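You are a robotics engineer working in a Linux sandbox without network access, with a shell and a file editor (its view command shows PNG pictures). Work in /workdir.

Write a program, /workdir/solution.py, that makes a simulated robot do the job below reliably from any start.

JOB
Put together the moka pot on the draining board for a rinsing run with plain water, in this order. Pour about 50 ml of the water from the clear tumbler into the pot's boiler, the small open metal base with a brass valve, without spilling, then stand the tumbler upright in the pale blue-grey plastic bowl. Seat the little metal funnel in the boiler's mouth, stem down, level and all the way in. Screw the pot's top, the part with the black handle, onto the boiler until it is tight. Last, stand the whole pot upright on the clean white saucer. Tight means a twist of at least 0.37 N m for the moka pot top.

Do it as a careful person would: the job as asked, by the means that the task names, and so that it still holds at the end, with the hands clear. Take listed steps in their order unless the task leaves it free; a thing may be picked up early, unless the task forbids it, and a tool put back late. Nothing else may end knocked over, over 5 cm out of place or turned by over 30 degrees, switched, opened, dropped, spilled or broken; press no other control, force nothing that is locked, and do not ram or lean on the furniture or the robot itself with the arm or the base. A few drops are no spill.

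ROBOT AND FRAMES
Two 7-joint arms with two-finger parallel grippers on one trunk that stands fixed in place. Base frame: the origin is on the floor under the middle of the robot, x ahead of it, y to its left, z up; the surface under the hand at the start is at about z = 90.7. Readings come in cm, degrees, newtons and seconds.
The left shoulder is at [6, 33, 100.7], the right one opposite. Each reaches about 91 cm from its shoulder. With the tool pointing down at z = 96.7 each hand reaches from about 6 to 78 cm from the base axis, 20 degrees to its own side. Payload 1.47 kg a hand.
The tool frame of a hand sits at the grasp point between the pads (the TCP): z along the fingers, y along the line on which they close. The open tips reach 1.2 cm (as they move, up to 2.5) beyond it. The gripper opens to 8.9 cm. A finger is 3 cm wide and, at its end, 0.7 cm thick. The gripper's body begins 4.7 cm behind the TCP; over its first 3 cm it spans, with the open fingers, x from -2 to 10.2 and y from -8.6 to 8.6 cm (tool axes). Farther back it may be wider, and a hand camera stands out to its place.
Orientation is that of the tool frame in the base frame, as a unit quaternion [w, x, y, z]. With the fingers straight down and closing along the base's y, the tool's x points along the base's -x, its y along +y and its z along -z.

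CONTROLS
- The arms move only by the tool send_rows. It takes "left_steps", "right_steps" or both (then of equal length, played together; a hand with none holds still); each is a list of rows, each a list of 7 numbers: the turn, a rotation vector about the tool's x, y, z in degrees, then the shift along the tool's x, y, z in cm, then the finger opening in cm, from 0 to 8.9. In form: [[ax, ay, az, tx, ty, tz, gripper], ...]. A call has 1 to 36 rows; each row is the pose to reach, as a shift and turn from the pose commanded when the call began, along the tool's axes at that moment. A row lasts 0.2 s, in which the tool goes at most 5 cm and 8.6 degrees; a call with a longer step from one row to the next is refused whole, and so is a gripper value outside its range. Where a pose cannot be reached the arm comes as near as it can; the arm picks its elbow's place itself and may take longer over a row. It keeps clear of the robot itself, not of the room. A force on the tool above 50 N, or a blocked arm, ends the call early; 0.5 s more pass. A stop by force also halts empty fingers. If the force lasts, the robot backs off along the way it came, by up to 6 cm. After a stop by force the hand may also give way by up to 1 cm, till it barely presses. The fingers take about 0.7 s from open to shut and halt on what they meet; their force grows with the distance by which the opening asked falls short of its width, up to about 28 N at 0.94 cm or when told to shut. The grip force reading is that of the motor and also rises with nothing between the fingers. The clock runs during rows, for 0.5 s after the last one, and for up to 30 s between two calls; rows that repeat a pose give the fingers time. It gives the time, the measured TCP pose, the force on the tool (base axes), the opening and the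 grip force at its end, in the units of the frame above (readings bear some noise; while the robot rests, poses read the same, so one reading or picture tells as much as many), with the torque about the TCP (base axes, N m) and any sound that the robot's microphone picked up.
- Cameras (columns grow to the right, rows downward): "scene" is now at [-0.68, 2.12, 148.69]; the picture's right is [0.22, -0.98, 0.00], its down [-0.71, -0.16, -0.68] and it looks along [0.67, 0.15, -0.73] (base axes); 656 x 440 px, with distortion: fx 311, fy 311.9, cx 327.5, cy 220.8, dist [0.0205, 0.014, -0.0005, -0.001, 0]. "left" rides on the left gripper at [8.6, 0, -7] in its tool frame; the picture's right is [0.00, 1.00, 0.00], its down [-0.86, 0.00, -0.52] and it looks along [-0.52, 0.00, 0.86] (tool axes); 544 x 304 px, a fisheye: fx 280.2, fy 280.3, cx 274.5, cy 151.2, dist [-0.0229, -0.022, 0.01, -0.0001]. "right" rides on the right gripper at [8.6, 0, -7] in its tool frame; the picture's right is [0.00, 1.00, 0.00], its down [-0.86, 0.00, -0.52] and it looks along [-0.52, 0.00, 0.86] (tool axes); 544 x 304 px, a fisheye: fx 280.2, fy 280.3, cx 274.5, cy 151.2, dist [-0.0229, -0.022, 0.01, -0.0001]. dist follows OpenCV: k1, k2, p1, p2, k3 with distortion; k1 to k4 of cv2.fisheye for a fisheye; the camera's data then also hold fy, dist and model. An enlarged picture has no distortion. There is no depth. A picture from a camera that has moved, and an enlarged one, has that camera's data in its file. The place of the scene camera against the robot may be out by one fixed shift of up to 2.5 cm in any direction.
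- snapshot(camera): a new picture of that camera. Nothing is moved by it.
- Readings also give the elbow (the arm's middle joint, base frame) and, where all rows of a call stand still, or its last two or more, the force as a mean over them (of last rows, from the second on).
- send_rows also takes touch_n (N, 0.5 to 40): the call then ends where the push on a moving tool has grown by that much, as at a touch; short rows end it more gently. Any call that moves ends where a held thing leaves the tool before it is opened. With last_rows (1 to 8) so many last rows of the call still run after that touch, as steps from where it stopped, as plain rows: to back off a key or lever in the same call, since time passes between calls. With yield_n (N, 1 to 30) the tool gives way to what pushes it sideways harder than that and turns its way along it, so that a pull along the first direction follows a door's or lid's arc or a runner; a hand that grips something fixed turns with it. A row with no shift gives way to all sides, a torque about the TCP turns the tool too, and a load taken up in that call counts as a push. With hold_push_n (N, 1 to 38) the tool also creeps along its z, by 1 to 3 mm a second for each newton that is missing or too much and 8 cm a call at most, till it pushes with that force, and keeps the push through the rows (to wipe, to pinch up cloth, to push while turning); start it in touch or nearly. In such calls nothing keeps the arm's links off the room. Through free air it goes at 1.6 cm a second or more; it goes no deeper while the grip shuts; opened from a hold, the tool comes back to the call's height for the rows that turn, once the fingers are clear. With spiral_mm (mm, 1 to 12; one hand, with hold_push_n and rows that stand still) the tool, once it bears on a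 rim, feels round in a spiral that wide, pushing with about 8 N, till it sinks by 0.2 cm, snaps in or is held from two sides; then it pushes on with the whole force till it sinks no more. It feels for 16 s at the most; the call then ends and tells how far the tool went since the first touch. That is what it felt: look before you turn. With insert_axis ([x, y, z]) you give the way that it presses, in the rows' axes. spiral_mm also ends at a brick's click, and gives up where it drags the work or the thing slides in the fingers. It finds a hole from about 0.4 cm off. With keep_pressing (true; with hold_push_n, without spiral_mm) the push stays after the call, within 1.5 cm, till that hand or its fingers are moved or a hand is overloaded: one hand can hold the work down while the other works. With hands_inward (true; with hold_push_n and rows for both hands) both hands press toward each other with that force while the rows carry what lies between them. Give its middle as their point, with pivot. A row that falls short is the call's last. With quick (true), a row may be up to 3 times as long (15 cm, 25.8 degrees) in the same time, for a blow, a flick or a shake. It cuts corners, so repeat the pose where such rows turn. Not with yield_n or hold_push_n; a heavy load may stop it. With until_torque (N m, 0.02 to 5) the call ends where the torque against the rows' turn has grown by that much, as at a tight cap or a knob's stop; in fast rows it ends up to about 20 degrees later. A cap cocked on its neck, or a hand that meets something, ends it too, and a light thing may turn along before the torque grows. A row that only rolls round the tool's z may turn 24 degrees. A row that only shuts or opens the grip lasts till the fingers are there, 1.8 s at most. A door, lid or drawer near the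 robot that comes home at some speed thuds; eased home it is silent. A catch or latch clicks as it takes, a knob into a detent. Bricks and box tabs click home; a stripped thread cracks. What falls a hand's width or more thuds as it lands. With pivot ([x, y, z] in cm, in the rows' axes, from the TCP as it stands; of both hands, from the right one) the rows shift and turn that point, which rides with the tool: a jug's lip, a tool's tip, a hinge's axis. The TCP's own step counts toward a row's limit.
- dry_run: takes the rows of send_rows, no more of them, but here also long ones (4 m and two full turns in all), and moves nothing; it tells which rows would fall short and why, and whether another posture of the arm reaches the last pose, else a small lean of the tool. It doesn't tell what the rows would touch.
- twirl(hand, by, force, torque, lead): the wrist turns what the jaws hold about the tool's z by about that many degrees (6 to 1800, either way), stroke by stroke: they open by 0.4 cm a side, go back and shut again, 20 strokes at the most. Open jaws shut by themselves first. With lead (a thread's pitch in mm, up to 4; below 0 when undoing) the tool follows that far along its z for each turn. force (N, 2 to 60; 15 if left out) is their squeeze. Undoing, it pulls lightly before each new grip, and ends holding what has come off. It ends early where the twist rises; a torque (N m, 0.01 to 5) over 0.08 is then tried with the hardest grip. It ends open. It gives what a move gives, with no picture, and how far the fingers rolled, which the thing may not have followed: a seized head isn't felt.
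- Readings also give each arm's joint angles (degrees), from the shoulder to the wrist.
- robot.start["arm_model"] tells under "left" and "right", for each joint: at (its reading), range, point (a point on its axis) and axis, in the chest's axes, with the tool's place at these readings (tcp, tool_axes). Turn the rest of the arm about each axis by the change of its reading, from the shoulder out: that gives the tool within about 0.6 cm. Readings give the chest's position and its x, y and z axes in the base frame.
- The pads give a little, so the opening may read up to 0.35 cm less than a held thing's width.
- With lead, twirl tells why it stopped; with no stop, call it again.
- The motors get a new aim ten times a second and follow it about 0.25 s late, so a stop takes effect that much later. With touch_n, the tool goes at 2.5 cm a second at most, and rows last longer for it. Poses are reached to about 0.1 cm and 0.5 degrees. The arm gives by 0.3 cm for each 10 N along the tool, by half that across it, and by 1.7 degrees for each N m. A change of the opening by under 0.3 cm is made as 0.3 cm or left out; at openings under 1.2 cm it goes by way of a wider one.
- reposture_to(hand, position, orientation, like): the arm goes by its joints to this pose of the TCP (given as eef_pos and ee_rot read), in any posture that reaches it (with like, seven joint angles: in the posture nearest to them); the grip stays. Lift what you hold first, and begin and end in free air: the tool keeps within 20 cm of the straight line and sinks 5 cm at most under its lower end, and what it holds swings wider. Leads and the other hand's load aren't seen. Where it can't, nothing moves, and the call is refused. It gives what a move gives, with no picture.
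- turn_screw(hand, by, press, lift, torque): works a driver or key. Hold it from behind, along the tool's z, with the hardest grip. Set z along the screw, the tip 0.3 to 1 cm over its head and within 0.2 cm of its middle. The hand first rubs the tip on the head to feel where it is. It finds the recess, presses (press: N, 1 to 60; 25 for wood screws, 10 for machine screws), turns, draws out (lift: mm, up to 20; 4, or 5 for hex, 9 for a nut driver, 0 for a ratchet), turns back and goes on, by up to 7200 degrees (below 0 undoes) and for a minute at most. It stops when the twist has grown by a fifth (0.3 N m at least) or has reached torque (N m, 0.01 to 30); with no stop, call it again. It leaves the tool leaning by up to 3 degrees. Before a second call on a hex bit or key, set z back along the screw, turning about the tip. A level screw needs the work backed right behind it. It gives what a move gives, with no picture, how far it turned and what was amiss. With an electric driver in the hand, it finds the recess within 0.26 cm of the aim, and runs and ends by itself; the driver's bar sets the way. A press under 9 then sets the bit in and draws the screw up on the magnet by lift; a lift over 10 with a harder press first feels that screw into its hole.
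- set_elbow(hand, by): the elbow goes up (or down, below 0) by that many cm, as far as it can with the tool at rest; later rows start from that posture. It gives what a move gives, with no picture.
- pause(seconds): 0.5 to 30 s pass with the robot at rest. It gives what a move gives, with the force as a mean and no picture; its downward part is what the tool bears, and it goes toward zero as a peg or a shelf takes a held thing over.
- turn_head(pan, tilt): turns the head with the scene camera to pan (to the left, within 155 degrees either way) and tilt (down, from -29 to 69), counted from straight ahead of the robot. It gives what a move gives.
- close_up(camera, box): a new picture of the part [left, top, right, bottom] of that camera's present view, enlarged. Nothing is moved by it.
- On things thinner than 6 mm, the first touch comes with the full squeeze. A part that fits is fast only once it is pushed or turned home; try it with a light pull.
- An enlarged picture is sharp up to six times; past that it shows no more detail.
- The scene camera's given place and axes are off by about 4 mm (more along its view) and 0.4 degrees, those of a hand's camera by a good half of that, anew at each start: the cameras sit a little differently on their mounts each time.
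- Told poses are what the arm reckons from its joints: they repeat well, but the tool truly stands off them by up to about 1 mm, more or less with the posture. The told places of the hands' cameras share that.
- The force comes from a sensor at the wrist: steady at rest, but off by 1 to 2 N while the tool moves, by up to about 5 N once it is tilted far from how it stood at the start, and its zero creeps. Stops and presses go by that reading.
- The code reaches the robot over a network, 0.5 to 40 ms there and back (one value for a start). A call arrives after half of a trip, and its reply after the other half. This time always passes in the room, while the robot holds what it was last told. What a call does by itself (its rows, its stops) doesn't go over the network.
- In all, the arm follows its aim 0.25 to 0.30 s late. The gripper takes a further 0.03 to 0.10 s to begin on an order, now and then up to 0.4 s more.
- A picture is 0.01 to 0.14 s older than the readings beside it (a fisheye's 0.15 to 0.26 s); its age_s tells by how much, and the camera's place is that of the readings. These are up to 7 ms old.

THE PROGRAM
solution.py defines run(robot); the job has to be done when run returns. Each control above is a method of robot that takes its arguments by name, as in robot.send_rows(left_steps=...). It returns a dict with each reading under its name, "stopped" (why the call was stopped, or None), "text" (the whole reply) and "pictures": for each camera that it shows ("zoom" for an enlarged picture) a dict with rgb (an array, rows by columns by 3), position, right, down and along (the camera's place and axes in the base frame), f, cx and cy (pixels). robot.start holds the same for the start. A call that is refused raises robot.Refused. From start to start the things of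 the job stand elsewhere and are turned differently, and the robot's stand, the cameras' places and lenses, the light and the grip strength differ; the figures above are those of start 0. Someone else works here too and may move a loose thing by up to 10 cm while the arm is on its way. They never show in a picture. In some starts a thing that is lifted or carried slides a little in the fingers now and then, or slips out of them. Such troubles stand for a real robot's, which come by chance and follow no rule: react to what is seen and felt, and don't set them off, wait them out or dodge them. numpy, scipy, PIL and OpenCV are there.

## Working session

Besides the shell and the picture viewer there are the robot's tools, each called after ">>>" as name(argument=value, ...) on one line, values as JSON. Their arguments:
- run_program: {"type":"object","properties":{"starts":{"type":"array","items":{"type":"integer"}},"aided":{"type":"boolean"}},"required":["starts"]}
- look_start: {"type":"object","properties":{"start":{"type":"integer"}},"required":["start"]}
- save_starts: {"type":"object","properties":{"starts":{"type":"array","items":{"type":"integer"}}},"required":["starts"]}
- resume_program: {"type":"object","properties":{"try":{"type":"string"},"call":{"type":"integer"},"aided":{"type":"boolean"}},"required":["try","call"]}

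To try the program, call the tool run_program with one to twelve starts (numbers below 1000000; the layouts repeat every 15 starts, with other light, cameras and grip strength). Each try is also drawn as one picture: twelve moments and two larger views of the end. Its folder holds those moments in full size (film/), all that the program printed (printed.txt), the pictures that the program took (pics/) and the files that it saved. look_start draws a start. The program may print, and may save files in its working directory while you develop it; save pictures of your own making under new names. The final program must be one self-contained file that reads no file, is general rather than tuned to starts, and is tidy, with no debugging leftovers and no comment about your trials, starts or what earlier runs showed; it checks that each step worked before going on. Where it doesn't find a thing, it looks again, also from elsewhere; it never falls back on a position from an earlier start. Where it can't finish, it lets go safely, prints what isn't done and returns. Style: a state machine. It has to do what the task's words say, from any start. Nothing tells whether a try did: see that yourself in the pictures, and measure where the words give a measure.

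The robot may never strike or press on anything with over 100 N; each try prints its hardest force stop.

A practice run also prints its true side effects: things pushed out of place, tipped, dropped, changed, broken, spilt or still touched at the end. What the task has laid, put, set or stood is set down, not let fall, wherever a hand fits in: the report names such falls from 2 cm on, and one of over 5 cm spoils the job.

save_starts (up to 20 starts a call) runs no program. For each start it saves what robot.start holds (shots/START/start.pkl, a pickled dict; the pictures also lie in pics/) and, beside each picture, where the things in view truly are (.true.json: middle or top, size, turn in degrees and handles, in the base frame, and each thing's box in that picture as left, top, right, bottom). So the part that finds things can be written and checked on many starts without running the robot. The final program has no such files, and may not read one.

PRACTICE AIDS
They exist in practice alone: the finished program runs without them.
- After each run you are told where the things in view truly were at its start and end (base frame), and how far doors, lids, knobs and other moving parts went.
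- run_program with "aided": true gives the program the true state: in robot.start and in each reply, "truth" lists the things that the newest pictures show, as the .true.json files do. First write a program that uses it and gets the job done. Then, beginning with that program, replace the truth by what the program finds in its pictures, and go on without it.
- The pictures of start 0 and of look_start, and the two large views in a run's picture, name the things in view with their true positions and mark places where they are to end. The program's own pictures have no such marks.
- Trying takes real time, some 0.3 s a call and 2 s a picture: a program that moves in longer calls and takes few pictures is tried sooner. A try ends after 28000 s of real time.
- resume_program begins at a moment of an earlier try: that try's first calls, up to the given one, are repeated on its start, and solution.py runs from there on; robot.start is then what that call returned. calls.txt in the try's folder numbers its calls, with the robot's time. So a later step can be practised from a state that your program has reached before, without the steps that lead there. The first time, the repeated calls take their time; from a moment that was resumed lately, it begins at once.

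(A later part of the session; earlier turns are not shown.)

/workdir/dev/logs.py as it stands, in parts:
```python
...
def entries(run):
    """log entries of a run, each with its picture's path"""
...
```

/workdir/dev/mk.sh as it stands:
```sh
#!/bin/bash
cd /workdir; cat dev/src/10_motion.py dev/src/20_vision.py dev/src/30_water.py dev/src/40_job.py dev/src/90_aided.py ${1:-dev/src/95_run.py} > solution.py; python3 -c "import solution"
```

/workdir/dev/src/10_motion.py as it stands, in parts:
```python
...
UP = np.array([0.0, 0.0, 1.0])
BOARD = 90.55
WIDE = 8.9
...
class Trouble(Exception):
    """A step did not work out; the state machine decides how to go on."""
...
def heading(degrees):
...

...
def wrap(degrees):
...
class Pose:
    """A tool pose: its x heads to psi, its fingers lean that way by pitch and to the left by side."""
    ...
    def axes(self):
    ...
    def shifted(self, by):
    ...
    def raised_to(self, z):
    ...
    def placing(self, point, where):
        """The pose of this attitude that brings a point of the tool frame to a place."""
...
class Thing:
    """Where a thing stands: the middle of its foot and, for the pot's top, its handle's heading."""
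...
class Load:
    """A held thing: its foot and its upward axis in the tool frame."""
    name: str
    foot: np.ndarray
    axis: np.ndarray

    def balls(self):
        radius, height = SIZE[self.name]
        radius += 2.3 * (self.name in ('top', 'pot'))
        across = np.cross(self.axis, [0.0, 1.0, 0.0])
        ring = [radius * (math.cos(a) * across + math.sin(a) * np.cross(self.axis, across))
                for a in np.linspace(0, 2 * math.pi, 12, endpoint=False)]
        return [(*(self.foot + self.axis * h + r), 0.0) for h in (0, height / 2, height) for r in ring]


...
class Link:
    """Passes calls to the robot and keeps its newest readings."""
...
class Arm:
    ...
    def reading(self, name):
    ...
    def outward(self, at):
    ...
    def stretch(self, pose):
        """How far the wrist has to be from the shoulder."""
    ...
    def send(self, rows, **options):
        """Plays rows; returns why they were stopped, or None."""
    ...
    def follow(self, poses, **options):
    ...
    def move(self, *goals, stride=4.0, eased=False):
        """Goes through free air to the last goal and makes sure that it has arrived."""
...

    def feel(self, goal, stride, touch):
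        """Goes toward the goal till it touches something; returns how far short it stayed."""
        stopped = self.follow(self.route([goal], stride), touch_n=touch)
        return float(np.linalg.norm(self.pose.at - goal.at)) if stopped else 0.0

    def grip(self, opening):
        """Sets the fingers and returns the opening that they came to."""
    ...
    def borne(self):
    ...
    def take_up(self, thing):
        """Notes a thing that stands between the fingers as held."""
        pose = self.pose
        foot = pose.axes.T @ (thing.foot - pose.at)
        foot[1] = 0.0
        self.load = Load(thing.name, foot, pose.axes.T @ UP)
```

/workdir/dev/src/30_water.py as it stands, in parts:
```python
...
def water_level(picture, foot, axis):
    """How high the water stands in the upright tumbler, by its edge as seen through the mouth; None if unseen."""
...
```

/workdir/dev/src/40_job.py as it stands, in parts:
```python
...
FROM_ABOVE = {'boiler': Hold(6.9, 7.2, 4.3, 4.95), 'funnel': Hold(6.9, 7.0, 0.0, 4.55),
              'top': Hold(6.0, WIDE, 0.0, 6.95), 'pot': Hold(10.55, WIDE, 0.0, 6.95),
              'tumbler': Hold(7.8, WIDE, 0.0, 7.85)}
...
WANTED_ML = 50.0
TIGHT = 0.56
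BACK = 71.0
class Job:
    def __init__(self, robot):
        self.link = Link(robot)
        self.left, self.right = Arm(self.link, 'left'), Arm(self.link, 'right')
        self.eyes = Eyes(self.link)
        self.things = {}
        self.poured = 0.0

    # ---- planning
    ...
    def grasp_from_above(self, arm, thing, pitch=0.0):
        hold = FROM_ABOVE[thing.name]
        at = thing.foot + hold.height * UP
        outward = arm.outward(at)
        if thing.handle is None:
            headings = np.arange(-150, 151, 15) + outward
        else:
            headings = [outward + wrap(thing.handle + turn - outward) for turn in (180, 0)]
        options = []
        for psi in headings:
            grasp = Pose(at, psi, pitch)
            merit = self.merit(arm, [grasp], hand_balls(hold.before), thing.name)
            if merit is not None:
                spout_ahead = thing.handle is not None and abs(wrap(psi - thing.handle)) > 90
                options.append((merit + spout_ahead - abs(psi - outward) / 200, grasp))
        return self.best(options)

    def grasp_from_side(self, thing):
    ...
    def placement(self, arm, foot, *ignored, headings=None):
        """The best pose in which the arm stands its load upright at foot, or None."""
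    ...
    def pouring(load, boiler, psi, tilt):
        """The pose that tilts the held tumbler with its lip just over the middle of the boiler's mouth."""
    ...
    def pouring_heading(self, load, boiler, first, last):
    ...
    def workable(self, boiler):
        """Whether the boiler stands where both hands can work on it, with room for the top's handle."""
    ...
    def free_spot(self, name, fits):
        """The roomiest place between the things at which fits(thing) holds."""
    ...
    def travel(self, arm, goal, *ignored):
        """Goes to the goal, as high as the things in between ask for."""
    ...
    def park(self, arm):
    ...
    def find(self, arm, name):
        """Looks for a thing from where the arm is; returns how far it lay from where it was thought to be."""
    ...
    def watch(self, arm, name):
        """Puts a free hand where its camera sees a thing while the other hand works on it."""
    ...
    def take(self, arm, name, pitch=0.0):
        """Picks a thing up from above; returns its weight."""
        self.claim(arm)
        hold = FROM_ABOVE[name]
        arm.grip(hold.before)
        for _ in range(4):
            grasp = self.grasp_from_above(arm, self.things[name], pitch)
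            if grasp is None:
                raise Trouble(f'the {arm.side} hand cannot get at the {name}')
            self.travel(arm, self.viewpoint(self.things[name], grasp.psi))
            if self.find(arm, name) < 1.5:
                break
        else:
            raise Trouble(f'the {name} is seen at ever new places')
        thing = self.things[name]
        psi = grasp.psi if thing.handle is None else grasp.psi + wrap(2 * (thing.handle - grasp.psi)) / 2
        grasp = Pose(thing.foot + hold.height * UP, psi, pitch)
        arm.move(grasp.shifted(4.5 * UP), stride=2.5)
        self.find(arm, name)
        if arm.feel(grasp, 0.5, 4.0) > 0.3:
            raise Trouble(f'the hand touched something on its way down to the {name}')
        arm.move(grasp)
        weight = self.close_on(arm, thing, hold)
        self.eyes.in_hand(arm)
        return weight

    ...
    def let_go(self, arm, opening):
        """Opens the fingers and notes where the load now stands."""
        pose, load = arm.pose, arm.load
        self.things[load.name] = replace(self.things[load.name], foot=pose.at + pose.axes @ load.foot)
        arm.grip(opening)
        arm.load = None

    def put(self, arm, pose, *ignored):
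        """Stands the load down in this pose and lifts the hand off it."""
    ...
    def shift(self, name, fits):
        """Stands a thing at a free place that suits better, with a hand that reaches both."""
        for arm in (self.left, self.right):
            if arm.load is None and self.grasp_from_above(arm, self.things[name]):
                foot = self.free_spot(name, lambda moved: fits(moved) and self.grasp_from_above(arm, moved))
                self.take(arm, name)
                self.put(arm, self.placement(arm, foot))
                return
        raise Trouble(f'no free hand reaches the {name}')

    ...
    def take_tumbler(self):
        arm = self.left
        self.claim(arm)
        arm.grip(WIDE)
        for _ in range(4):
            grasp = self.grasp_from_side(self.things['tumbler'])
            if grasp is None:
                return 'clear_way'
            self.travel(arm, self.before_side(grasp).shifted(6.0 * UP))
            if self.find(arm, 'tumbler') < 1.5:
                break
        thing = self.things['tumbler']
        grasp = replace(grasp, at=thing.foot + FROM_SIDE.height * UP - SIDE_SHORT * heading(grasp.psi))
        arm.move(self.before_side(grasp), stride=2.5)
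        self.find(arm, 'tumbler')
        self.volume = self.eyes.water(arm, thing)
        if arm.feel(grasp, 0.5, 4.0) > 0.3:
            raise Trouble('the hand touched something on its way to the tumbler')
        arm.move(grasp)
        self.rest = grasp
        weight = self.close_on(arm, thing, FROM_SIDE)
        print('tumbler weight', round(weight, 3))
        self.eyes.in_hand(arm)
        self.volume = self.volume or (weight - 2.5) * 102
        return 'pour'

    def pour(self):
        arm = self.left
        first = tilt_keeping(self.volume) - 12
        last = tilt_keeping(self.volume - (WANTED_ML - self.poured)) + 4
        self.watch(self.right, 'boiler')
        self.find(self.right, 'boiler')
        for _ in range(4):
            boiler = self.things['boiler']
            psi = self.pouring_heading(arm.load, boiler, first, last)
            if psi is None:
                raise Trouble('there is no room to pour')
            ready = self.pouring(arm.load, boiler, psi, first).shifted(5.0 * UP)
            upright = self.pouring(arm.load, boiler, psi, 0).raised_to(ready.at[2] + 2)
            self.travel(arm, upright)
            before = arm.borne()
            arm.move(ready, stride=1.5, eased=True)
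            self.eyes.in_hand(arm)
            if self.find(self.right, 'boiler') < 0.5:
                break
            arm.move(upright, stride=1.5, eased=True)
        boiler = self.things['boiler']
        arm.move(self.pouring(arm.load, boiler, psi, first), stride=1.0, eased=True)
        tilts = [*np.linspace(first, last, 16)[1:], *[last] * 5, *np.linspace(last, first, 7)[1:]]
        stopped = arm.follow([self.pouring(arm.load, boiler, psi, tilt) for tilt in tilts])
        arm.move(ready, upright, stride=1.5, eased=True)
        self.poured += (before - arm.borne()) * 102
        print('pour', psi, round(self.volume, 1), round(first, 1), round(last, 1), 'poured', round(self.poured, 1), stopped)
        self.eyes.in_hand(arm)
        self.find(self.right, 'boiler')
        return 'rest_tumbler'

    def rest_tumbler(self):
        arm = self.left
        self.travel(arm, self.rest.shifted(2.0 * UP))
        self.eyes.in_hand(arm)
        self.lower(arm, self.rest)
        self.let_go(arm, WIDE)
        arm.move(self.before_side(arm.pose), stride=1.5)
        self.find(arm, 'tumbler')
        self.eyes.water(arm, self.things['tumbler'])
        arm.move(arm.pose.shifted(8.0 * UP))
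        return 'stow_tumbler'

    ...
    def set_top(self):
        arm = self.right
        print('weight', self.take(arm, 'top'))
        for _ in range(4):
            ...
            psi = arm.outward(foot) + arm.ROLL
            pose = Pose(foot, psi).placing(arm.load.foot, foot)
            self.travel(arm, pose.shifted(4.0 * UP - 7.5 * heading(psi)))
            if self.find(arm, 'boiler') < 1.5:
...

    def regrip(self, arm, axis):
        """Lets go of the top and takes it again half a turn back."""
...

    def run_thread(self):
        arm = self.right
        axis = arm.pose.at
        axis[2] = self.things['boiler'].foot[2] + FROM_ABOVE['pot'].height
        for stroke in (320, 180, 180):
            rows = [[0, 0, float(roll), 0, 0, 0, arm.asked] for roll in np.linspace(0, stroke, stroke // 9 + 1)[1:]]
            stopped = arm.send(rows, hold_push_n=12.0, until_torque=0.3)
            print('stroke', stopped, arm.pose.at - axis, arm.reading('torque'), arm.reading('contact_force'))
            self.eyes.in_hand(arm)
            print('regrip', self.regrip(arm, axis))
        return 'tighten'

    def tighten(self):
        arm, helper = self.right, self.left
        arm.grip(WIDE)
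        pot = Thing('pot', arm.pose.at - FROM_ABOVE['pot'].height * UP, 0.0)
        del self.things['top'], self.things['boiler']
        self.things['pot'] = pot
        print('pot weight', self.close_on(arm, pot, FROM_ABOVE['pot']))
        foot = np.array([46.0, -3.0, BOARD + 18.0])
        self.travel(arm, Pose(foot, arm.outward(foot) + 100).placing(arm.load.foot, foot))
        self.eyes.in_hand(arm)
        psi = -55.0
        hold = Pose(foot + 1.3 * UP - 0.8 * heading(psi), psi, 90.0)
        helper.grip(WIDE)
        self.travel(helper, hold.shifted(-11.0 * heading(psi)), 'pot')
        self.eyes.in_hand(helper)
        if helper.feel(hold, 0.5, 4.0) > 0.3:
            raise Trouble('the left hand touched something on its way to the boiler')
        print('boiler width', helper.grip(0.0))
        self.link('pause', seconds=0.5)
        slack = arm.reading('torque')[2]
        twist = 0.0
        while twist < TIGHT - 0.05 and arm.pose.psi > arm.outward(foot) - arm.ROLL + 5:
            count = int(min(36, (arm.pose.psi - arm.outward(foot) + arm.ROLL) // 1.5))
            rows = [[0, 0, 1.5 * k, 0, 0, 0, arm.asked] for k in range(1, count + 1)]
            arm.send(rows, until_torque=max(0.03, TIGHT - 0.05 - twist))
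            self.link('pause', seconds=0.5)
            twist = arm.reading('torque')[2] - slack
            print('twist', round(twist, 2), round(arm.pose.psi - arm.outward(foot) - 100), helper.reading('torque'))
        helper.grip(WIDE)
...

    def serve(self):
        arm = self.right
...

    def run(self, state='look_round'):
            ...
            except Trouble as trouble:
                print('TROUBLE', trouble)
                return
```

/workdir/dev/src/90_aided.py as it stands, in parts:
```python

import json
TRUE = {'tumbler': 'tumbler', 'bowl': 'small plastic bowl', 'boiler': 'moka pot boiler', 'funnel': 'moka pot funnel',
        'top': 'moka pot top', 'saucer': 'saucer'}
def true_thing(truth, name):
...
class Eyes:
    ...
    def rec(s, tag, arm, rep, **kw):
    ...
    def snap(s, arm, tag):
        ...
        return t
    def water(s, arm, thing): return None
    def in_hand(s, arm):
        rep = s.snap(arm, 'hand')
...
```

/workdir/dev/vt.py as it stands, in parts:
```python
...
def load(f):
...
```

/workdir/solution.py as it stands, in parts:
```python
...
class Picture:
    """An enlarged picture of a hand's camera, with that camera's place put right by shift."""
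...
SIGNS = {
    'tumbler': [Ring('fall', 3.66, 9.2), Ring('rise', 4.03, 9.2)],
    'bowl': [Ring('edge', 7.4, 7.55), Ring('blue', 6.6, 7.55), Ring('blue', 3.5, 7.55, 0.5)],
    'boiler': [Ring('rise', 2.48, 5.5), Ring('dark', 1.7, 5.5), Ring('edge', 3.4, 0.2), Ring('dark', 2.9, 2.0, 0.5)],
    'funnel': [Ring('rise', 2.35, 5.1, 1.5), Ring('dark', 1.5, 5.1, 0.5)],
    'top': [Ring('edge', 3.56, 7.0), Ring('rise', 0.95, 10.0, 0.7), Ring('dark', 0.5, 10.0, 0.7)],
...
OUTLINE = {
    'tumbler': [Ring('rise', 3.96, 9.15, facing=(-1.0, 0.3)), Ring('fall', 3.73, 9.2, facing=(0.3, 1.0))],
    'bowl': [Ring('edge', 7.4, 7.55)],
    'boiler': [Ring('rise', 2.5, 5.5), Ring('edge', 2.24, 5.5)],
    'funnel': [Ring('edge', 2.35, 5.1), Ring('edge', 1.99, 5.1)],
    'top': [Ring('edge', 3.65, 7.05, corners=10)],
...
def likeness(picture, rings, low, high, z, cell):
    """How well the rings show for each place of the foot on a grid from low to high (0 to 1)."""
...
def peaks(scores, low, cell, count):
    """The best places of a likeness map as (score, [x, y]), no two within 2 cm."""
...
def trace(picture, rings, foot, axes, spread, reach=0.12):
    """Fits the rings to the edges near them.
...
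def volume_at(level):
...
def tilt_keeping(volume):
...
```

```bash
cd /workdir; python3 - <<'E'
p='dev/src/40_job.py'; s=open(p).read()
old=s[s.index("    def pour(self):"):s.index("    def rest_tumbler")]
new='''    def pour(self):
        arm = self.left
        first = tilt_keeping(self.water) - 8
        last = min(tilt_keeping(self.full - WANTED_ML) + self.lag, 88.0)
        self.watch(self.right, 'boiler')
        self.find(self.right, 'boiler')
        for _ in range(4):
            boiler = self.things['boiler']
            psi = self.pouring_heading(arm.load, boiler, first, last)
            if psi is None:
                raise Trouble('there is no room to pour')
            ready = self.pouring(arm.load, boiler, psi, first).shifted(3.0 * UP)
            upright = self.pouring(arm.load, boiler, psi, 0).raised_to(ready.at[2] + 4)
            self.travel(arm, upright)
            before = arm.borne()
            print('water here', self.eyes.water(arm))
            arm.move(ready, stride=1.5, eased=True)
            self.eyes.in_hand(arm)
            if self.find(self.right, 'boiler') < 0.5:
                break
            arm.move(upright, stride=1.5, eased=True)
        boiler = self.things['boiler']
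        arm.move(self.pouring(arm.load, boiler, psi, first), stride=1.0, eased=True)
        tilts = [*np.linspace(first, last, 21)[1:], *[last] * 10, *np.linspace(last, first, 7)[1:]]
        stopped = arm.follow([self.pouring(arm.load, boiler, psi, tilt) for tilt in tilts])
        arm.move(ready, upright, stride=1.5, eased=True)
        weighed = (before - arm.borne()) * 102
        self.water = self.eyes.water(arm)
        self.lag = last - tilt_keeping(self.water)
        print('POUR psi', psi, 'full %.1f first %.1f last %.1f poured %.1f weighed %.1f lag %.1f' % (self.full, first, last, self.full - self.water, weighed, self.lag), stopped)
        self.find(self.right, 'boiler')
        self.pours += 1
        return 'pour' if self.full - self.water < WANTED_ML - 5 and self.pours < 3 else 'rest_tumbler'

'''
s=s.replace(old,new)
s=s.replace("        self.volume = self.eyes.water(arm, thing)\n","")
s=s.replace("        self.volume = self.volume or (weight - 2.5) * 102\n","        self.full = self.water = self.eyes.water(arm)\n")
s=s.replace("        self.eyes.water(arm, self.things['tumbler'])\n","")
s=s.replace("        self.poured = 0.0\n","        self.lag, self.pours = 3.0, 0\n")
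old=s[s.index("    def regrip(self"):s.index("    def serve")]
new='''    def run_thread(self):
        arm = self.right
        height = self.things['boiler'].foot[2] + FROM_ABOVE['pot'].height
        for stroke in range(2):
            if stroke:
                grasp = Pose(np.array([*arm.pose.at[:2], height]), arm.pose.psi + 324)
                arm.grip(WIDE)
                arm.move(Pose(grasp.at + 4.0 * UP, arm.pose.psi), stride=2.0)
                arm.roll_to(grasp.psi)
                empty = arm.borne()
                if arm.feel(grasp, 0.5, 4.0) > 0.3:
                    raise Trouble('the hand touched something on its way down to the top')
                print('regrip', arm.grip(0.0))
            rows = [[0, 0, 9.0 * k, 0, 0, 0, arm.asked] for k in range(1, 37)]
            stopped = arm.send(rows, hold_push_n=12.0, until_torque=0.35)
            print('stroke', stopped, (arm.pose.at - self.things['boiler'].foot).round(2), arm.reading('torque'), arm.reading('contact_force'))
            self.eyes.in_hand(arm)
        pose = arm.pose
        pot = Thing('pot', np.array([*pose.at[:2], self.things['boiler'].foot[2]]), pose.psi - 144)
        del self.things['top'], self.things['boiler']
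        self.things['pot'] = pot
        arm.take_up(pot)
        self.handle = -144
        arm.move(Pose(pose.at + 3.0 * UP, pose.psi), stride=0.8, eased=True)
        print('pot weight', arm.borne() - empty)
        return 'tighten'

    def tighten(self):
        arm, helper = self.right, self.left
        foot, psi = np.array([46.0, -3.0, BOARD + 18.0]), -55.0
        self.travel(arm, Pose(foot, arm.pose.psi).placing(arm.load.foot, foot))
        start = next(h for h in np.arange(arm.ROLL, -arm.ROLL, -5) + arm.outward(foot)
                     if 45 <= (psi + 180 - h - self.handle) % 360 <= 200)
        arm.roll_to(start, 12.0)
        self.eyes.in_hand(arm)
        hold = Pose(foot + 1.3 * UP - 0.8 * heading(psi), psi, 90.0)
        helper.grip(WIDE)
        self.travel(helper, hold.shifted(-11.0 * heading(psi)), 'pot')
        self.eyes.in_hand(helper)
        if helper.feel(hold, 0.5, 4.0) > 0.3:
            raise Trouble('the left hand touched something on its way to the boiler')
        slack = arm.reading('torque')[2] - helper.reading('torque')[2]
        print('boiler width', helper.grip(0.0))
        twist, log = 0.0, []
        while twist < TIGHT and start - arm.pose.psi < 100:
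            turn = float(np.clip((TIGHT - twist) / 0.055, 3.0, 8.0))
            arm.send([[0, 0, turn * k / 2, 0, 0, 0, arm.asked] for k in (1, 2)])
            twist = (arm.reading('torque')[2] - helper.reading('torque')[2] - slack) / 2
            log.append('%d:%.2f' % (start - arm.pose.psi, twist))
        print('TWIST', *log)
        helper.grip(WIDE)
        helper.move(hold.shifted(-11.0 * heading(psi)), stride=2.5)
        self.eyes.in_hand(helper)
        self.park(helper)
        return 'serve'

'''
s=s.replace(old,new)
s=s.replace("TIGHT = 0.56","TIGHT = 0.52")
s=s.replace("self.travel(arm, pose.shifted(4.0 * UP - 7.5 * heading(psi)))","self.travel(arm, pose.shifted(4.0 * UP - 4.0 * heading(psi)))")
s=s.replace("""                print('TROUBLE', trouble)
                return""","""                print('TROUBLE', trouble)
                for arm in (self.left, self.right): self.eyes.in_hand(arm)
                self.link('snapshot', camera='scene'); self.eyes.rec('scene', self.left, {})
                return state, str(trouble)""")
open(p,'w').write(s)
p='dev/src/10_motion.py'; s=open(p).read()
s=s.replace('''    def feel(self, goal''','''    def roll_to(self, psi, turn=20.0):
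        """Turns the hand, which points down, about its own axis."""
        by = self.pose.psi - psi
        stopped = self.send([[0, 0, float(roll), 0, 0, 0, self.asked]
                             for roll in np.linspace(0, by, math.ceil(abs(by) / turn) + 2)[1:]])
        if stopped:
            raise Trouble(f'the {self.side} hand could not turn ({stopped})')

    def feel(self, goal''')
open(p,'w').write(s)
p='dev/src/90_aided.py'; s=open(p).read()
s=s.replace("    def water(s, arm, thing): return None\n","""    def water(s, arm):
        s.link('pause', seconds=1.0)
        rep = s.snap(arm, 'water'); pic = Picture(rep['pictures'][arm.side]); pose = arm.pose
        foot = pose.at + pose.axes @ arm.load.foot; cell = .06; low = foot[:2] - 1
        _, p = peaks(likeness([pic], SIGNS['tumbler'], low, low + 2, foot[2], cell), low, cell, 1)[0]
        f, ax, q = trace(pic, OUTLINE['tumbler'], np.array([*p, foot[2]]), np.eye(3), [.3, .3, .3, 2, 2, .01])
        r = water_level(pic, f, ax[:, 2]); print('   level', np.round(r, 2), round(q, 2), (f - foot).round(2))
        return volume_at(r[0])
""")
s=s.replace("import json\n","""import json, builtins
def print(*a):
    with open('notes.txt', 'a') as f: builtins.print(*a, file=f)
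_call = Link.__call__
def _logged(self, control, **k):
    r = _call(self, control, **k)
    extra = {a: b for a, b in r.items() if not a.startswith(('left_', 'right_', 'chest', 'head')) and a not in ('text', 'pictures', 'truth', 'time_s', 'stopped', 'arm_model')}
    if extra or (r.get('stopped') and 'touch_n' not in k) or (r.get('stopped') and 'force on' not in r['stopped']): print('   !', r.get('time_s'), control, r.get('stopped'), extra)
    with open('calls.jsonl', 'a') as f: f.write(json.dumps(dict(c=control, o={a: b for a, b in k.items() if 'steps' not in a}, **{a: b for a, b in r.items() if a not in ('pictures', 'truth', 'arm_model')})) + '\\n')
    return r
Link.__call__ = _logged
""")
open(p,'w').write(s)
E
cat > dev/src/95_run.py <<'E'


def run(robot):
    builtins.print(Job(robot).run())
E
cat > dev/plan.py <<'E'
# offline check of the planners on the layouts
import sys,glob,pickle; sys.path.insert(0,'/workdir'); sys.path.insert(0,'/workdir/dev')
from solution import *
from logs import entries
class R: start=pickle.load(open('/workdir/shots/0/start.pkl','rb'))
for run in sorted(glob.glob('runs/020_*')):
    truth=[t for e in entries(run)[:6] for t in e['truth'] or []]
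    j=Job(R); j.things={n:true_thing(truth,n) or Thing('top',np.array([66,0,90.5]),-90) for n in TRUE}
    T=j.things; out=[run[-2:], 'work',j.workable(T['boiler'])]
    g=j.grasp_from_side(T['tumbler']); out+=['side',g and g.psi]
    for n in ('funnel','top','boiler'): out+=[n,[(lambda g:g and round(g.psi))(j.grasp_from_above(a,T[n])) for a in (j.left,j.right)]]
    out+=['bowl',[round(j.left.stretch(Pose(T['bowl'].foot+8.1*UP,j.left.outward(T['bowl'].foot),p))) for p in (0,15,25,35)]]
    out+=['saucer',round(j.right.stretch(Pose(T['saucer'].foot+11.3*UP,0)))]
    builtins.print(*out)
E
dev/mk.sh; python3 dev/plan.py
```

```text
16 work True side -60 funnel [-44, 45] top [90, 90] boiler [-26, 53] bowl [59, 52, 48, 44] saucer 51
17 work False side -60 funnel [-21, 58] top [90, 90] boiler [-18, None] bowl [60, 54, 49, 45] saucer 45
18 work True side -60 funnel [-25, 59] top [90, 90] boiler [-37, 47] bowl [59, 53, 48, 44] saucer 42
19 work True side -60 funnel [-58, 29] top [90, 90] boiler [-38, 51] bowl [52, 46, 41, 37] saucer 51
20 work True side -60 funnel [-56, 72] top [90, 90] boiler [-32, 50] bowl [61, 54, 49, 46] saucer 53
21 work True side -70 funnel [-43, 36] top [None, 90] boiler [-29, 42] bowl [63, 56, 52, 48] saucer 42
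22 work True side -65 funnel [-11, 75] top [90, 90] boiler [-40, 57] bowl [56, 49, 45, 41] saucer 43
23 work True side None funnel [-16, 54] top [90, 90] boiler [-35, 50] bowl [53, 46, 42, 38] saucer 45
24 work False side -60 funnel [-28, 45] top [None, None] boiler [-35, None] bowl [67, 60, 56, 52] saucer 61
25 work True side -60 funnel [-25, 59] top [90, 90] boiler [-40, 50] bowl [63, 56, 52, 48] saucer 44
26 work True side -60 funnel [-42, 43] top [90, 90] boiler [-26, 48] bowl [64, 57, 53, 49] saucer 55
27 work True side -60 funnel [-41, 154] top [90, 90] boiler [-29, 42] bowl [60, 54, 49, 45] saucer 48
```

```bash
cd /workdir; python3 - <<'E'
p='dev/src/40_job.py'; s=open(p).read()
s=s.replace("for turn in (180, 0)]","for turn in (180, 0, 144, 216, 36, -36)]")
s=s.replace("""                spout_ahead = thing.handle is not None and abs(wrap(psi - thing.handle)) > 90
                options.append((merit + spout_ahead - abs(psi - outward) / 200, grasp))""","""                spout_ahead = thing.handle is not None and abs(wrap(psi - thing.handle)) > 170
                options.append((merit + spout_ahead - abs(psi - outward) / 200, grasp))""")
s=s.replace("grasp.psi + wrap(2 * (thing.handle - grasp.psi)) / 2","grasp.psi + wrap(10 * (thing.handle - grasp.psi)) / 10")
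old=s[s.index("        for arm in (self.left, self.right):\n            if arm.load is None and"):s.index("        raise Trouble(f'no free hand reaches")]
s=s.replace(old,'''        for pitch in (0.0, 12.0, 24.0):
            for arm in (self.left, self.right):
                if arm.load is None and self.grasp_from_above(arm, self.things[name], pitch):
                    foot = self.free_spot(name, lambda moved: fits(moved) and self.grasp_from_above(arm, moved, pitch))
                    print('SHIFT', name, arm.side, pitch, self.things[name].foot, foot)
                    self.take(arm, name, pitch)
                    self.put(arm, self.placement(arm, foot))
                    return
''')
s=s.replace("""        arm = self.right
        print('weight', self.take(arm, 'top'))
""","""        arm = self.right
        if not self.grasp_from_above(arm, self.things['top']):
            self.shift('top', lambda moved: self.grasp_from_above(arm, moved))
        print('weight', self.take(arm, 'top'))
        self.handle = wrap(self.things['top'].handle - arm.pose.psi)
""")
s=s.replace("""                grasp = Pose(np.array([*arm.pose.at[:2], height]), arm.pose.psi + 324)
""","""                back = max(turn for turn in (324, 288, 252, 216) if abs(wrap(2 * (self.handle - turn))) < 90)
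                self.handle = wrap(self.handle - back)
                grasp = Pose(np.array([*arm.pose.at[:2], height]), arm.pose.psi + back)
""")
s=s.replace("""            rows = [[0, 0, 9.0 * k, 0, 0, 0, arm.asked] for k in range(1, 37)]
""","""            rows = [[0, 0, back * k / 36, 0, 0, 0, arm.asked] for k in range(1, 37)]
""").replace("        for stroke in range(2):\n","        back = 324\n        for stroke in range(2):\n")
s=s.replace("pose.psi - 144)","pose.psi + self.handle)").replace("        self.handle = -144\n","")
s=s.replace("""        self.things[load.name] = replace(self.things[load.name], foot=pose.at + pose.axes @ load.foot)
""","""        thing = self.things[load.name]
        self.things[load.name] = Thing(load.name, pose.at + pose.axes @ load.foot, None if load.handle is None else pose.psi + load.handle)
""")
open(p,'w').write(s)
p='dev/src/10_motion.py'; s=open(p).read()
s=s.replace('''    """A held thing: its foot and its upward axis in the tool frame."""
    name: str
    foot: np.ndarray
    axis: np.ndarray
''','''    """A held thing: its foot and its upward axis in the tool frame, and its handle's heading from the hand's."""
    name: str
    foot: np.ndarray
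    axis: np.ndarray
    handle: float = None
''')
s=s.replace("self.load = Load(thing.name, foot, pose.axes.T @ UP)","handle = None if thing.handle is None else wrap(thing.handle - pose.psi)\n        self.load = Load(thing.name, foot, pose.axes.T @ UP, handle)")
open(p,'w').write(s)
E
dev/mk.sh; python3 dev/plan.py | sed -n '2p;8,9p'
```

```text
17 work False side -60 funnel [-21, 58] top [90, 90] boiler [-18, None] bowl [60, 54, 49, 45] saucer 45
23 work True side None funnel [-16, 54] top [90, 90] boiler [-35, 50] bowl [53, 46, 42, 38] saucer 45
24 work False side -60 funnel [-28, 45] top [None, None] boiler [-35, None] bowl [67, 60, 56, 52] saucer 61
```

>>> run_program(starts=[31,32,33,34,35,36,38,39,40,42,43,44], aided=true)

```text
start 31: the program crashed; ended at 68 s after 51 calls; force stops 0; side effects: water glass is still touched; picture: runs/021_start31/film.png
truly, at the start (base frame, cm): tumbler middle [44.0, 34.6, 95.0], turned 100.0 degrees; moka pot boiler middle [42.3, 15.6, 93.3], turned 28.0 degrees; moka pot funnel middle [40.0, 0.5, 93.1], turned -167.0 degrees; moka boiler top [42.3, 15.7, 90.9], turned 28.0 degrees; saucer middle [54.6, -17.0, 91.7], turned -155.0 degrees; moka pot lid middle [56.0, 6.6, 98.2], turned to -0.0 degrees (shut 0.0, open 110.0); moka pot top middle [56.0, 5.3, 94.0], turned -90.0 degrees
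truly, at the end (base frame, cm): tumbler middle [44.0, 34.6, 96.5], turned 100.0 degrees; moka pot boiler middle [42.3, 15.6, 93.3], turned 28.0 degrees; moka pot funnel middle [40.0, 0.5, 93.1], turned -167.0 degrees; moka boiler top [42.3, 15.7, 90.9], turned 28.0 degrees; saucer middle [54.6, -17.0, 91.7], turned -155.0 degrees; thirteenth curtain ring middle [23.2, 38.8, 83.7], slid to -0.0 (shut 0.0, open 55.2); small plastic bowl middle [67.5, 38.8, 94.1], turned 98.0 degrees; twelfth curtain ring middle [23.2, 43.9, 83.7], slid to 0.0 (shut 0.0, open 50.9); eleventh curtain ring middle [23.2, 48.5, 83.7], slid to -0.0 (shut 0.0, open 47.1); dishwasher power key middle [25.4, 25.8, 72.9], slid to -0.0 (shut 0.0, open 0.2); tenth curtain ring middle [23.2, 56.7, 83.8], slid to -0.0 (shut 0.0, open 39.7); moka pot lid middle [56.0, 6.6, 98.2], turned to -0.0 degrees (shut 0.0, open 110.0); moka pot top middle [56.0, 5.3, 94.0], turned -90.0 degrees; ninth curtain ring middle [23.2, 62.4, 83.8], slid to 0.0 (shut 0.0, open 34.8); sink plug middle [43.0, 63.0, 73.3], turned -90.0 degrees; dishwasher start key middle [25.4, 13.7, 73.5], slid to -0.0 (shut 0.0, open 0.2)
truly, parts that move: moka pot lid turns from 0 (shut) to 110 (open) degrees: -0 at the start, -0 to -0 on the way, -0 at the end; eleventh curtain ring slides from 0 (shut) to 471 (open) mm: -0 at the start, -0 to -0 on the way, -0 at the end; twelfth curtain ring slides from 0 (shut) to 509 (open) mm: 0 at the start, 0 to 0 on the way, 0 at the end; thirteenth curtain ring slides from 0 (shut) to 552 (open) mm: -0 at the start, -0 to -0 on the way, -0 at the end; tenth curtain ring slides from 0 (shut) to 397 (open) mm: -0 at the start, -0 to -0 on the way, -0 at the end; ninth curtain ring slides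 from 0 (shut) to 348 (open) mm: 0 at the start, 0 to 0 on the way, 0 at the end; eighth curtain ring slides from 0 (shut) to 295 (open) mm: -0 at the start, -0 to -0 on the way, -0 at the end; dishwasher start key slides from 0 (shut) to 2 (open) mm: -0 at the start, -0 to -0 on the way, -0 at the end
Traceback (most recent call last):
  File "solution.py", line 1171, in run
    builtins.print(Job(robot).run())
                   ~~~~~~~~~~~~~~^^
  File "solution.py", line 1084, in run
    state = getattr(self, state)()
  File "solution.py", line 860, in take_tumbler
    self.full = self.water = self.eyes.water(arm)
                             ~~~~~~~~~~~~~~~^^^^^
  File "solution.py", line 1153, in water
    rep = s.snap(arm, 'water'); pic = Picture(rep['pictures'][arm.side]); pose = arm.pose
                                      ~~~~~~~^^^^^^^^^^^^^^^^^^^^^^^^^^^
  File "solution.py", line 309, in __init__
    self.rgb = cv2.GaussianBlur(np.asarray(data['rgb'], np.float32), (0, 0), 0.6 if self.bend else 1.0) + 8.0
                                                                                    ^^^^^^^^^
ValueError: The truth value of an array with more than one element is ambiguous. Use a.any() or a.all()

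start 32: the program crashed; ended at 91 s after 74 calls; force stops 0; side effects: water glass is still touched; picture: runs/021_start32/film.png
truly, at the start (base frame, cm): tumbler middle [47.8, 34.4, 94.9], turned -32.0 degrees; moka pot boiler middle [54.0, 17.7, 93.2], turned 14.0 degrees; moka pot funnel middle [39.3, 20.2, 93.0], turned 127.0 degrees; moka boiler top [54.0, 17.7, 90.9], turned 14.0 degrees; saucer middle [49.0, -21.3, 91.7], turned 85.0 degrees; thirteenth curtain ring middle [23.1, 33.8, 83.7], slid to -0.0 (shut 0.0, open 55.2); moka pot lid middle [56.0, 1.2, 98.2], turned to -0.0 degrees (shut 0.0, open 110.0); twelfth curtain ring middle [23.1, 38.9, 83.7], slid to 0.0 (shut 0.0, open 50.9); eleventh curtain ring middle [23.1, 43.5, 83.7], slid to -0.0 (shut 0.0, open 47.1); moka pot top middle [56.0, -0.1, 94.0], turned -90.0 degrees; tenth curtain ring middle [23.1, 51.7, 83.8], slid to -0.0 (shut 0.0, open 39.7)
truly, at the end (base frame, cm): tumbler middle [48.0, 34.4, 96.4], turned -32.0 degrees; moka pot boiler middle [49.8, 13.1, 93.2], turned 8.0 degrees; moka pot funnel middle [39.3, 20.2, 93.0], turned 127.0 degrees; moka boiler top [49.8, 13.2, 90.9], turned 8.0 degrees; saucer middle [49.0, -21.3, 91.7], turned 85.0 degrees; small plastic bowl middle [69.6, 32.8, 94.1], turned 19.0 degrees; twelfth curtain ring middle [23.1, 38.9, 83.7], slid to 0.0 (shut 0.0, open 50.9); eleventh curtain ring middle [23.1, 43.5, 83.7], slid to -0.0 (shut 0.0, open 47.1); tenth curtain ring middle [23.1, 51.7, 83.8], slid to -0.0 (shut 0.0, open 39.7); sink plug middle [43.0, 58.0, 73.3], turned -90.0 degrees; ninth curtain ring middle [23.1, 57.4, 83.8], slid to 0.0 (shut 0.0, open 34.8); dishwasher power key middle [25.4,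 20.8, 72.9], slid to -0.0 (shut 0.0, open 0.2); moka pot lid middle [56.0, 1.2, 98.2], turned to -0.0 degrees (shut 0.0, open 110.0); moka pot top middle [56.0, -0.1, 94.0], turned -90.0 degrees; eighth curtain ring middle [23.1, 63.5, 83.9], slid to -0.0 (shut 0.0, open 29.5); worn scouring pad middle [57.2, -53.5, 92.6]
truly, parts that move: thirteenth curtain ring slides from 0 (shut) to 552 (open) mm: -0 at the start, -0 to -0 on the way, -0 at the end; moka pot lid turns from 0 (shut) to 110 (open) degrees: -0 at the start, -0 to -0 on the way, -0 at the end; twelfth curtain ring slides from 0 (shut) to 509 (open) mm: 0 at the start, 0 to 0 on the way, 0 at the end; eleventh curtain ring slides from 0 (shut) to 471 (open) mm: -0 at the start, -0 to -0 on the way, -0 at the end; tenth curtain ring slides from 0 (shut) to 397 (open) mm: -0 at the start, -0 to -0 on the way, -0 at the end; ninth curtain ring slides from 0 (shut) to 348 (open) mm: 0 at the start, 0 to 0 on the way, 0 at the end; eighth curtain ring slides from 0 (shut) to 295 (open) mm: -0 at the start, -0 to -0 on the way, -0 at the end; seventh curtain ring slides from 0 (shut) to 252 (open) mm: -0 at the start, -0 to -0 on the way, -0 at the end
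Traceback (most recent call last):
  File "solution.py", line 1171, in run
    builtins.print(Job(robot).run())
                   ~~~~~~~~~~~~~~^^
  File "solution.py", line 1084, in run
    state = getattr(self, state)()
  File "solution.py", line 860, in take_tumbler
    self.full = self.water = self.eyes.water(arm)
                             ~~~~~~~~~~~~~~~^^^^^
  File "solution.py", line 1153, in water
    rep = s.snap(arm, 'water'); pic = Picture(rep['pictures'][arm.side]); pose = arm.pose
                                      ~~~~~~~^^^^^^^^^^^^^^^^^^^^^^^^^^^
  File "solution.py", line 309, in __init__
    self.rgb = cv2.GaussianBlur(np.asarray(data['rgb'], np.float32), (0, 0), 0.6 if self.bend else 1.0) + 8.0
                                                                                    ^^^^^^^^^
ValueError: The truth value of an array with more than one element is ambiguous. Use a.any() or a.all()

start 33: the program crashed; ended at 69 s after 54 calls; force stops 0; side effects: water glass is still touched; picture: runs/021_start33/film.png
truly, at the start (base frame, cm): tumbler middle [46.5, 27.2, 95.0], turned 168.0 degrees; moka pot boiler middle [42.3, 5.7, 93.3], turned 52.0 degrees; suds bowl top [68.1, 26.2, 90.8], turned 24.0 degrees; moka pot funnel middle [36.6, 18.7, 93.0], turned -149.0 degrees; moka boiler top [42.3, 5.7, 90.9], turned 52.0 degrees; saucer middle [44.6, -20.9, 91.7], turned -177.0 degrees; moka pot lid middle [56.0, 1.0, 98.2], turned to -0.0 degrees (shut 0.0, open 110.0); moka pot top middle [56.0, -0.3, 94.0], turned -90.0 degrees
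truly, at the end (base frame, cm): tumbler middle [46.4, 27.2, 96.5], turned 167.0 degrees; moka pot boiler middle [42.3, 5.7, 93.3], turned 52.0 degrees; moka pot funnel middle [36.6, 18.7, 93.0], turned -149.0 degrees; moka boiler top [42.3, 5.7, 90.9], turned 52.0 degrees; saucer middle [44.6, -20.9, 91.7], turned -177.0 degrees; small plastic bowl middle [68.1, 26.2, 94.2], turned 24.0 degrees; thirteenth curtain ring middle [23.1, 33.8, 83.7], slid to -0.0 (shut 0.0, open 55.2); twelfth curtain ring middle [23.1, 38.9, 83.7], slid to 0.0 (shut 0.0, open 50.9); moka pot lid middle [56.0, 1.0, 98.2], turned to -0.0 degrees (shut 0.0, open 110.0); eleventh curtain ring middle [23.1, 43.5, 83.7], slid to -0.0 (shut 0.0, open 47.1); moka pot top middle [56.0, -0.3, 94.0], turned -90.0 degrees; dishwasher power key middle [25.4, 20.8, 72.9], slid to -0.0 (shut 0.0, open 0.2); tenth curtain ring middle [23.1, 51.7, 83.8], slid to -0.0 (shut 0.0, open 39.7); sink plug middle [43.0, 58.0, 73.3], turned -90.0 degrees; ninth curtain ring middle [23.1, 57.4, 83.8], slid to 0.0 (shut 0.0, open 34.8); worn scouring pad middle [57.2, -53.5, 92.6]
truly, parts that move: moka pot lid turns from 0 (shut) to 110 (open) degrees: -0 at the start, -0 to -0 on the way, -0 at the end; eleventh curtain ring slides from 0 (shut) to 471 (open) mm: -0 at the start, -0 to -0 on the way, -0 at the end; tenth curtain ring slides from 0 (shut) to 397 (open) mm: -0 at the start, -0 to -0 on the way, -0 at the end; twelfth curtain ring slides from 0 (shut) to 509 (open) mm: 0 at the start, 0 to 0 on the way, 0 at the end; ninth curtain ring slides from 0 (shut) to 348 (open) mm: 0 at the start, 0 to 0 on the way, 0 at the end; thirteenth curtain ring slides from 0 (shut) to 552 (open) mm: -0 at the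 start, -0 to -0 on the way, -0 at the end; eighth curtain ring slides from 0 (shut) to 295 (open) mm: -0 at the start, -0 to -0 on the way, -0 at the end; seventh curtain ring slides from 0 (shut) to 252 (open) mm: -0 at the start, -0 to -0 on the way, -0 at the end
Traceback (most recent call last):
  File "solution.py", line 1171, in run
    builtins.print(Job(robot).run())
                   ~~~~~~~~~~~~~~^^
  File "solution.py", line 1084, in run
    state = getattr(self, state)()
  File "solution.py", line 860, in take_tumbler
    self.full = self.water = self.eyes.water(arm)
                             ~~~~~~~~~~~~~~~^^^^^
  File "solution.py", line 1153, in water
    rep = s.snap(arm, 'water'); pic = Picture(rep['pictures'][arm.side]); pose = arm.pose
                                      ~~~~~~~^^^^^^^^^^^^^^^^^^^^^^^^^^^
  File "solution.py", line 309, in __init__
    self.rgb = cv2.GaussianBlur(np.asarray(data['rgb'], np.float32), (0, 0), 0.6 if self.bend else 1.0) + 8.0
                                                                                    ^^^^^^^^^
ValueError: The truth value of an array with more than one element is ambiguous. Use a.any() or a.all()

start 34: the program crashed; ended at 64 s after 48 calls; force stops 0; side effects: water glass is still touched; picture: runs/021_start34/film.png
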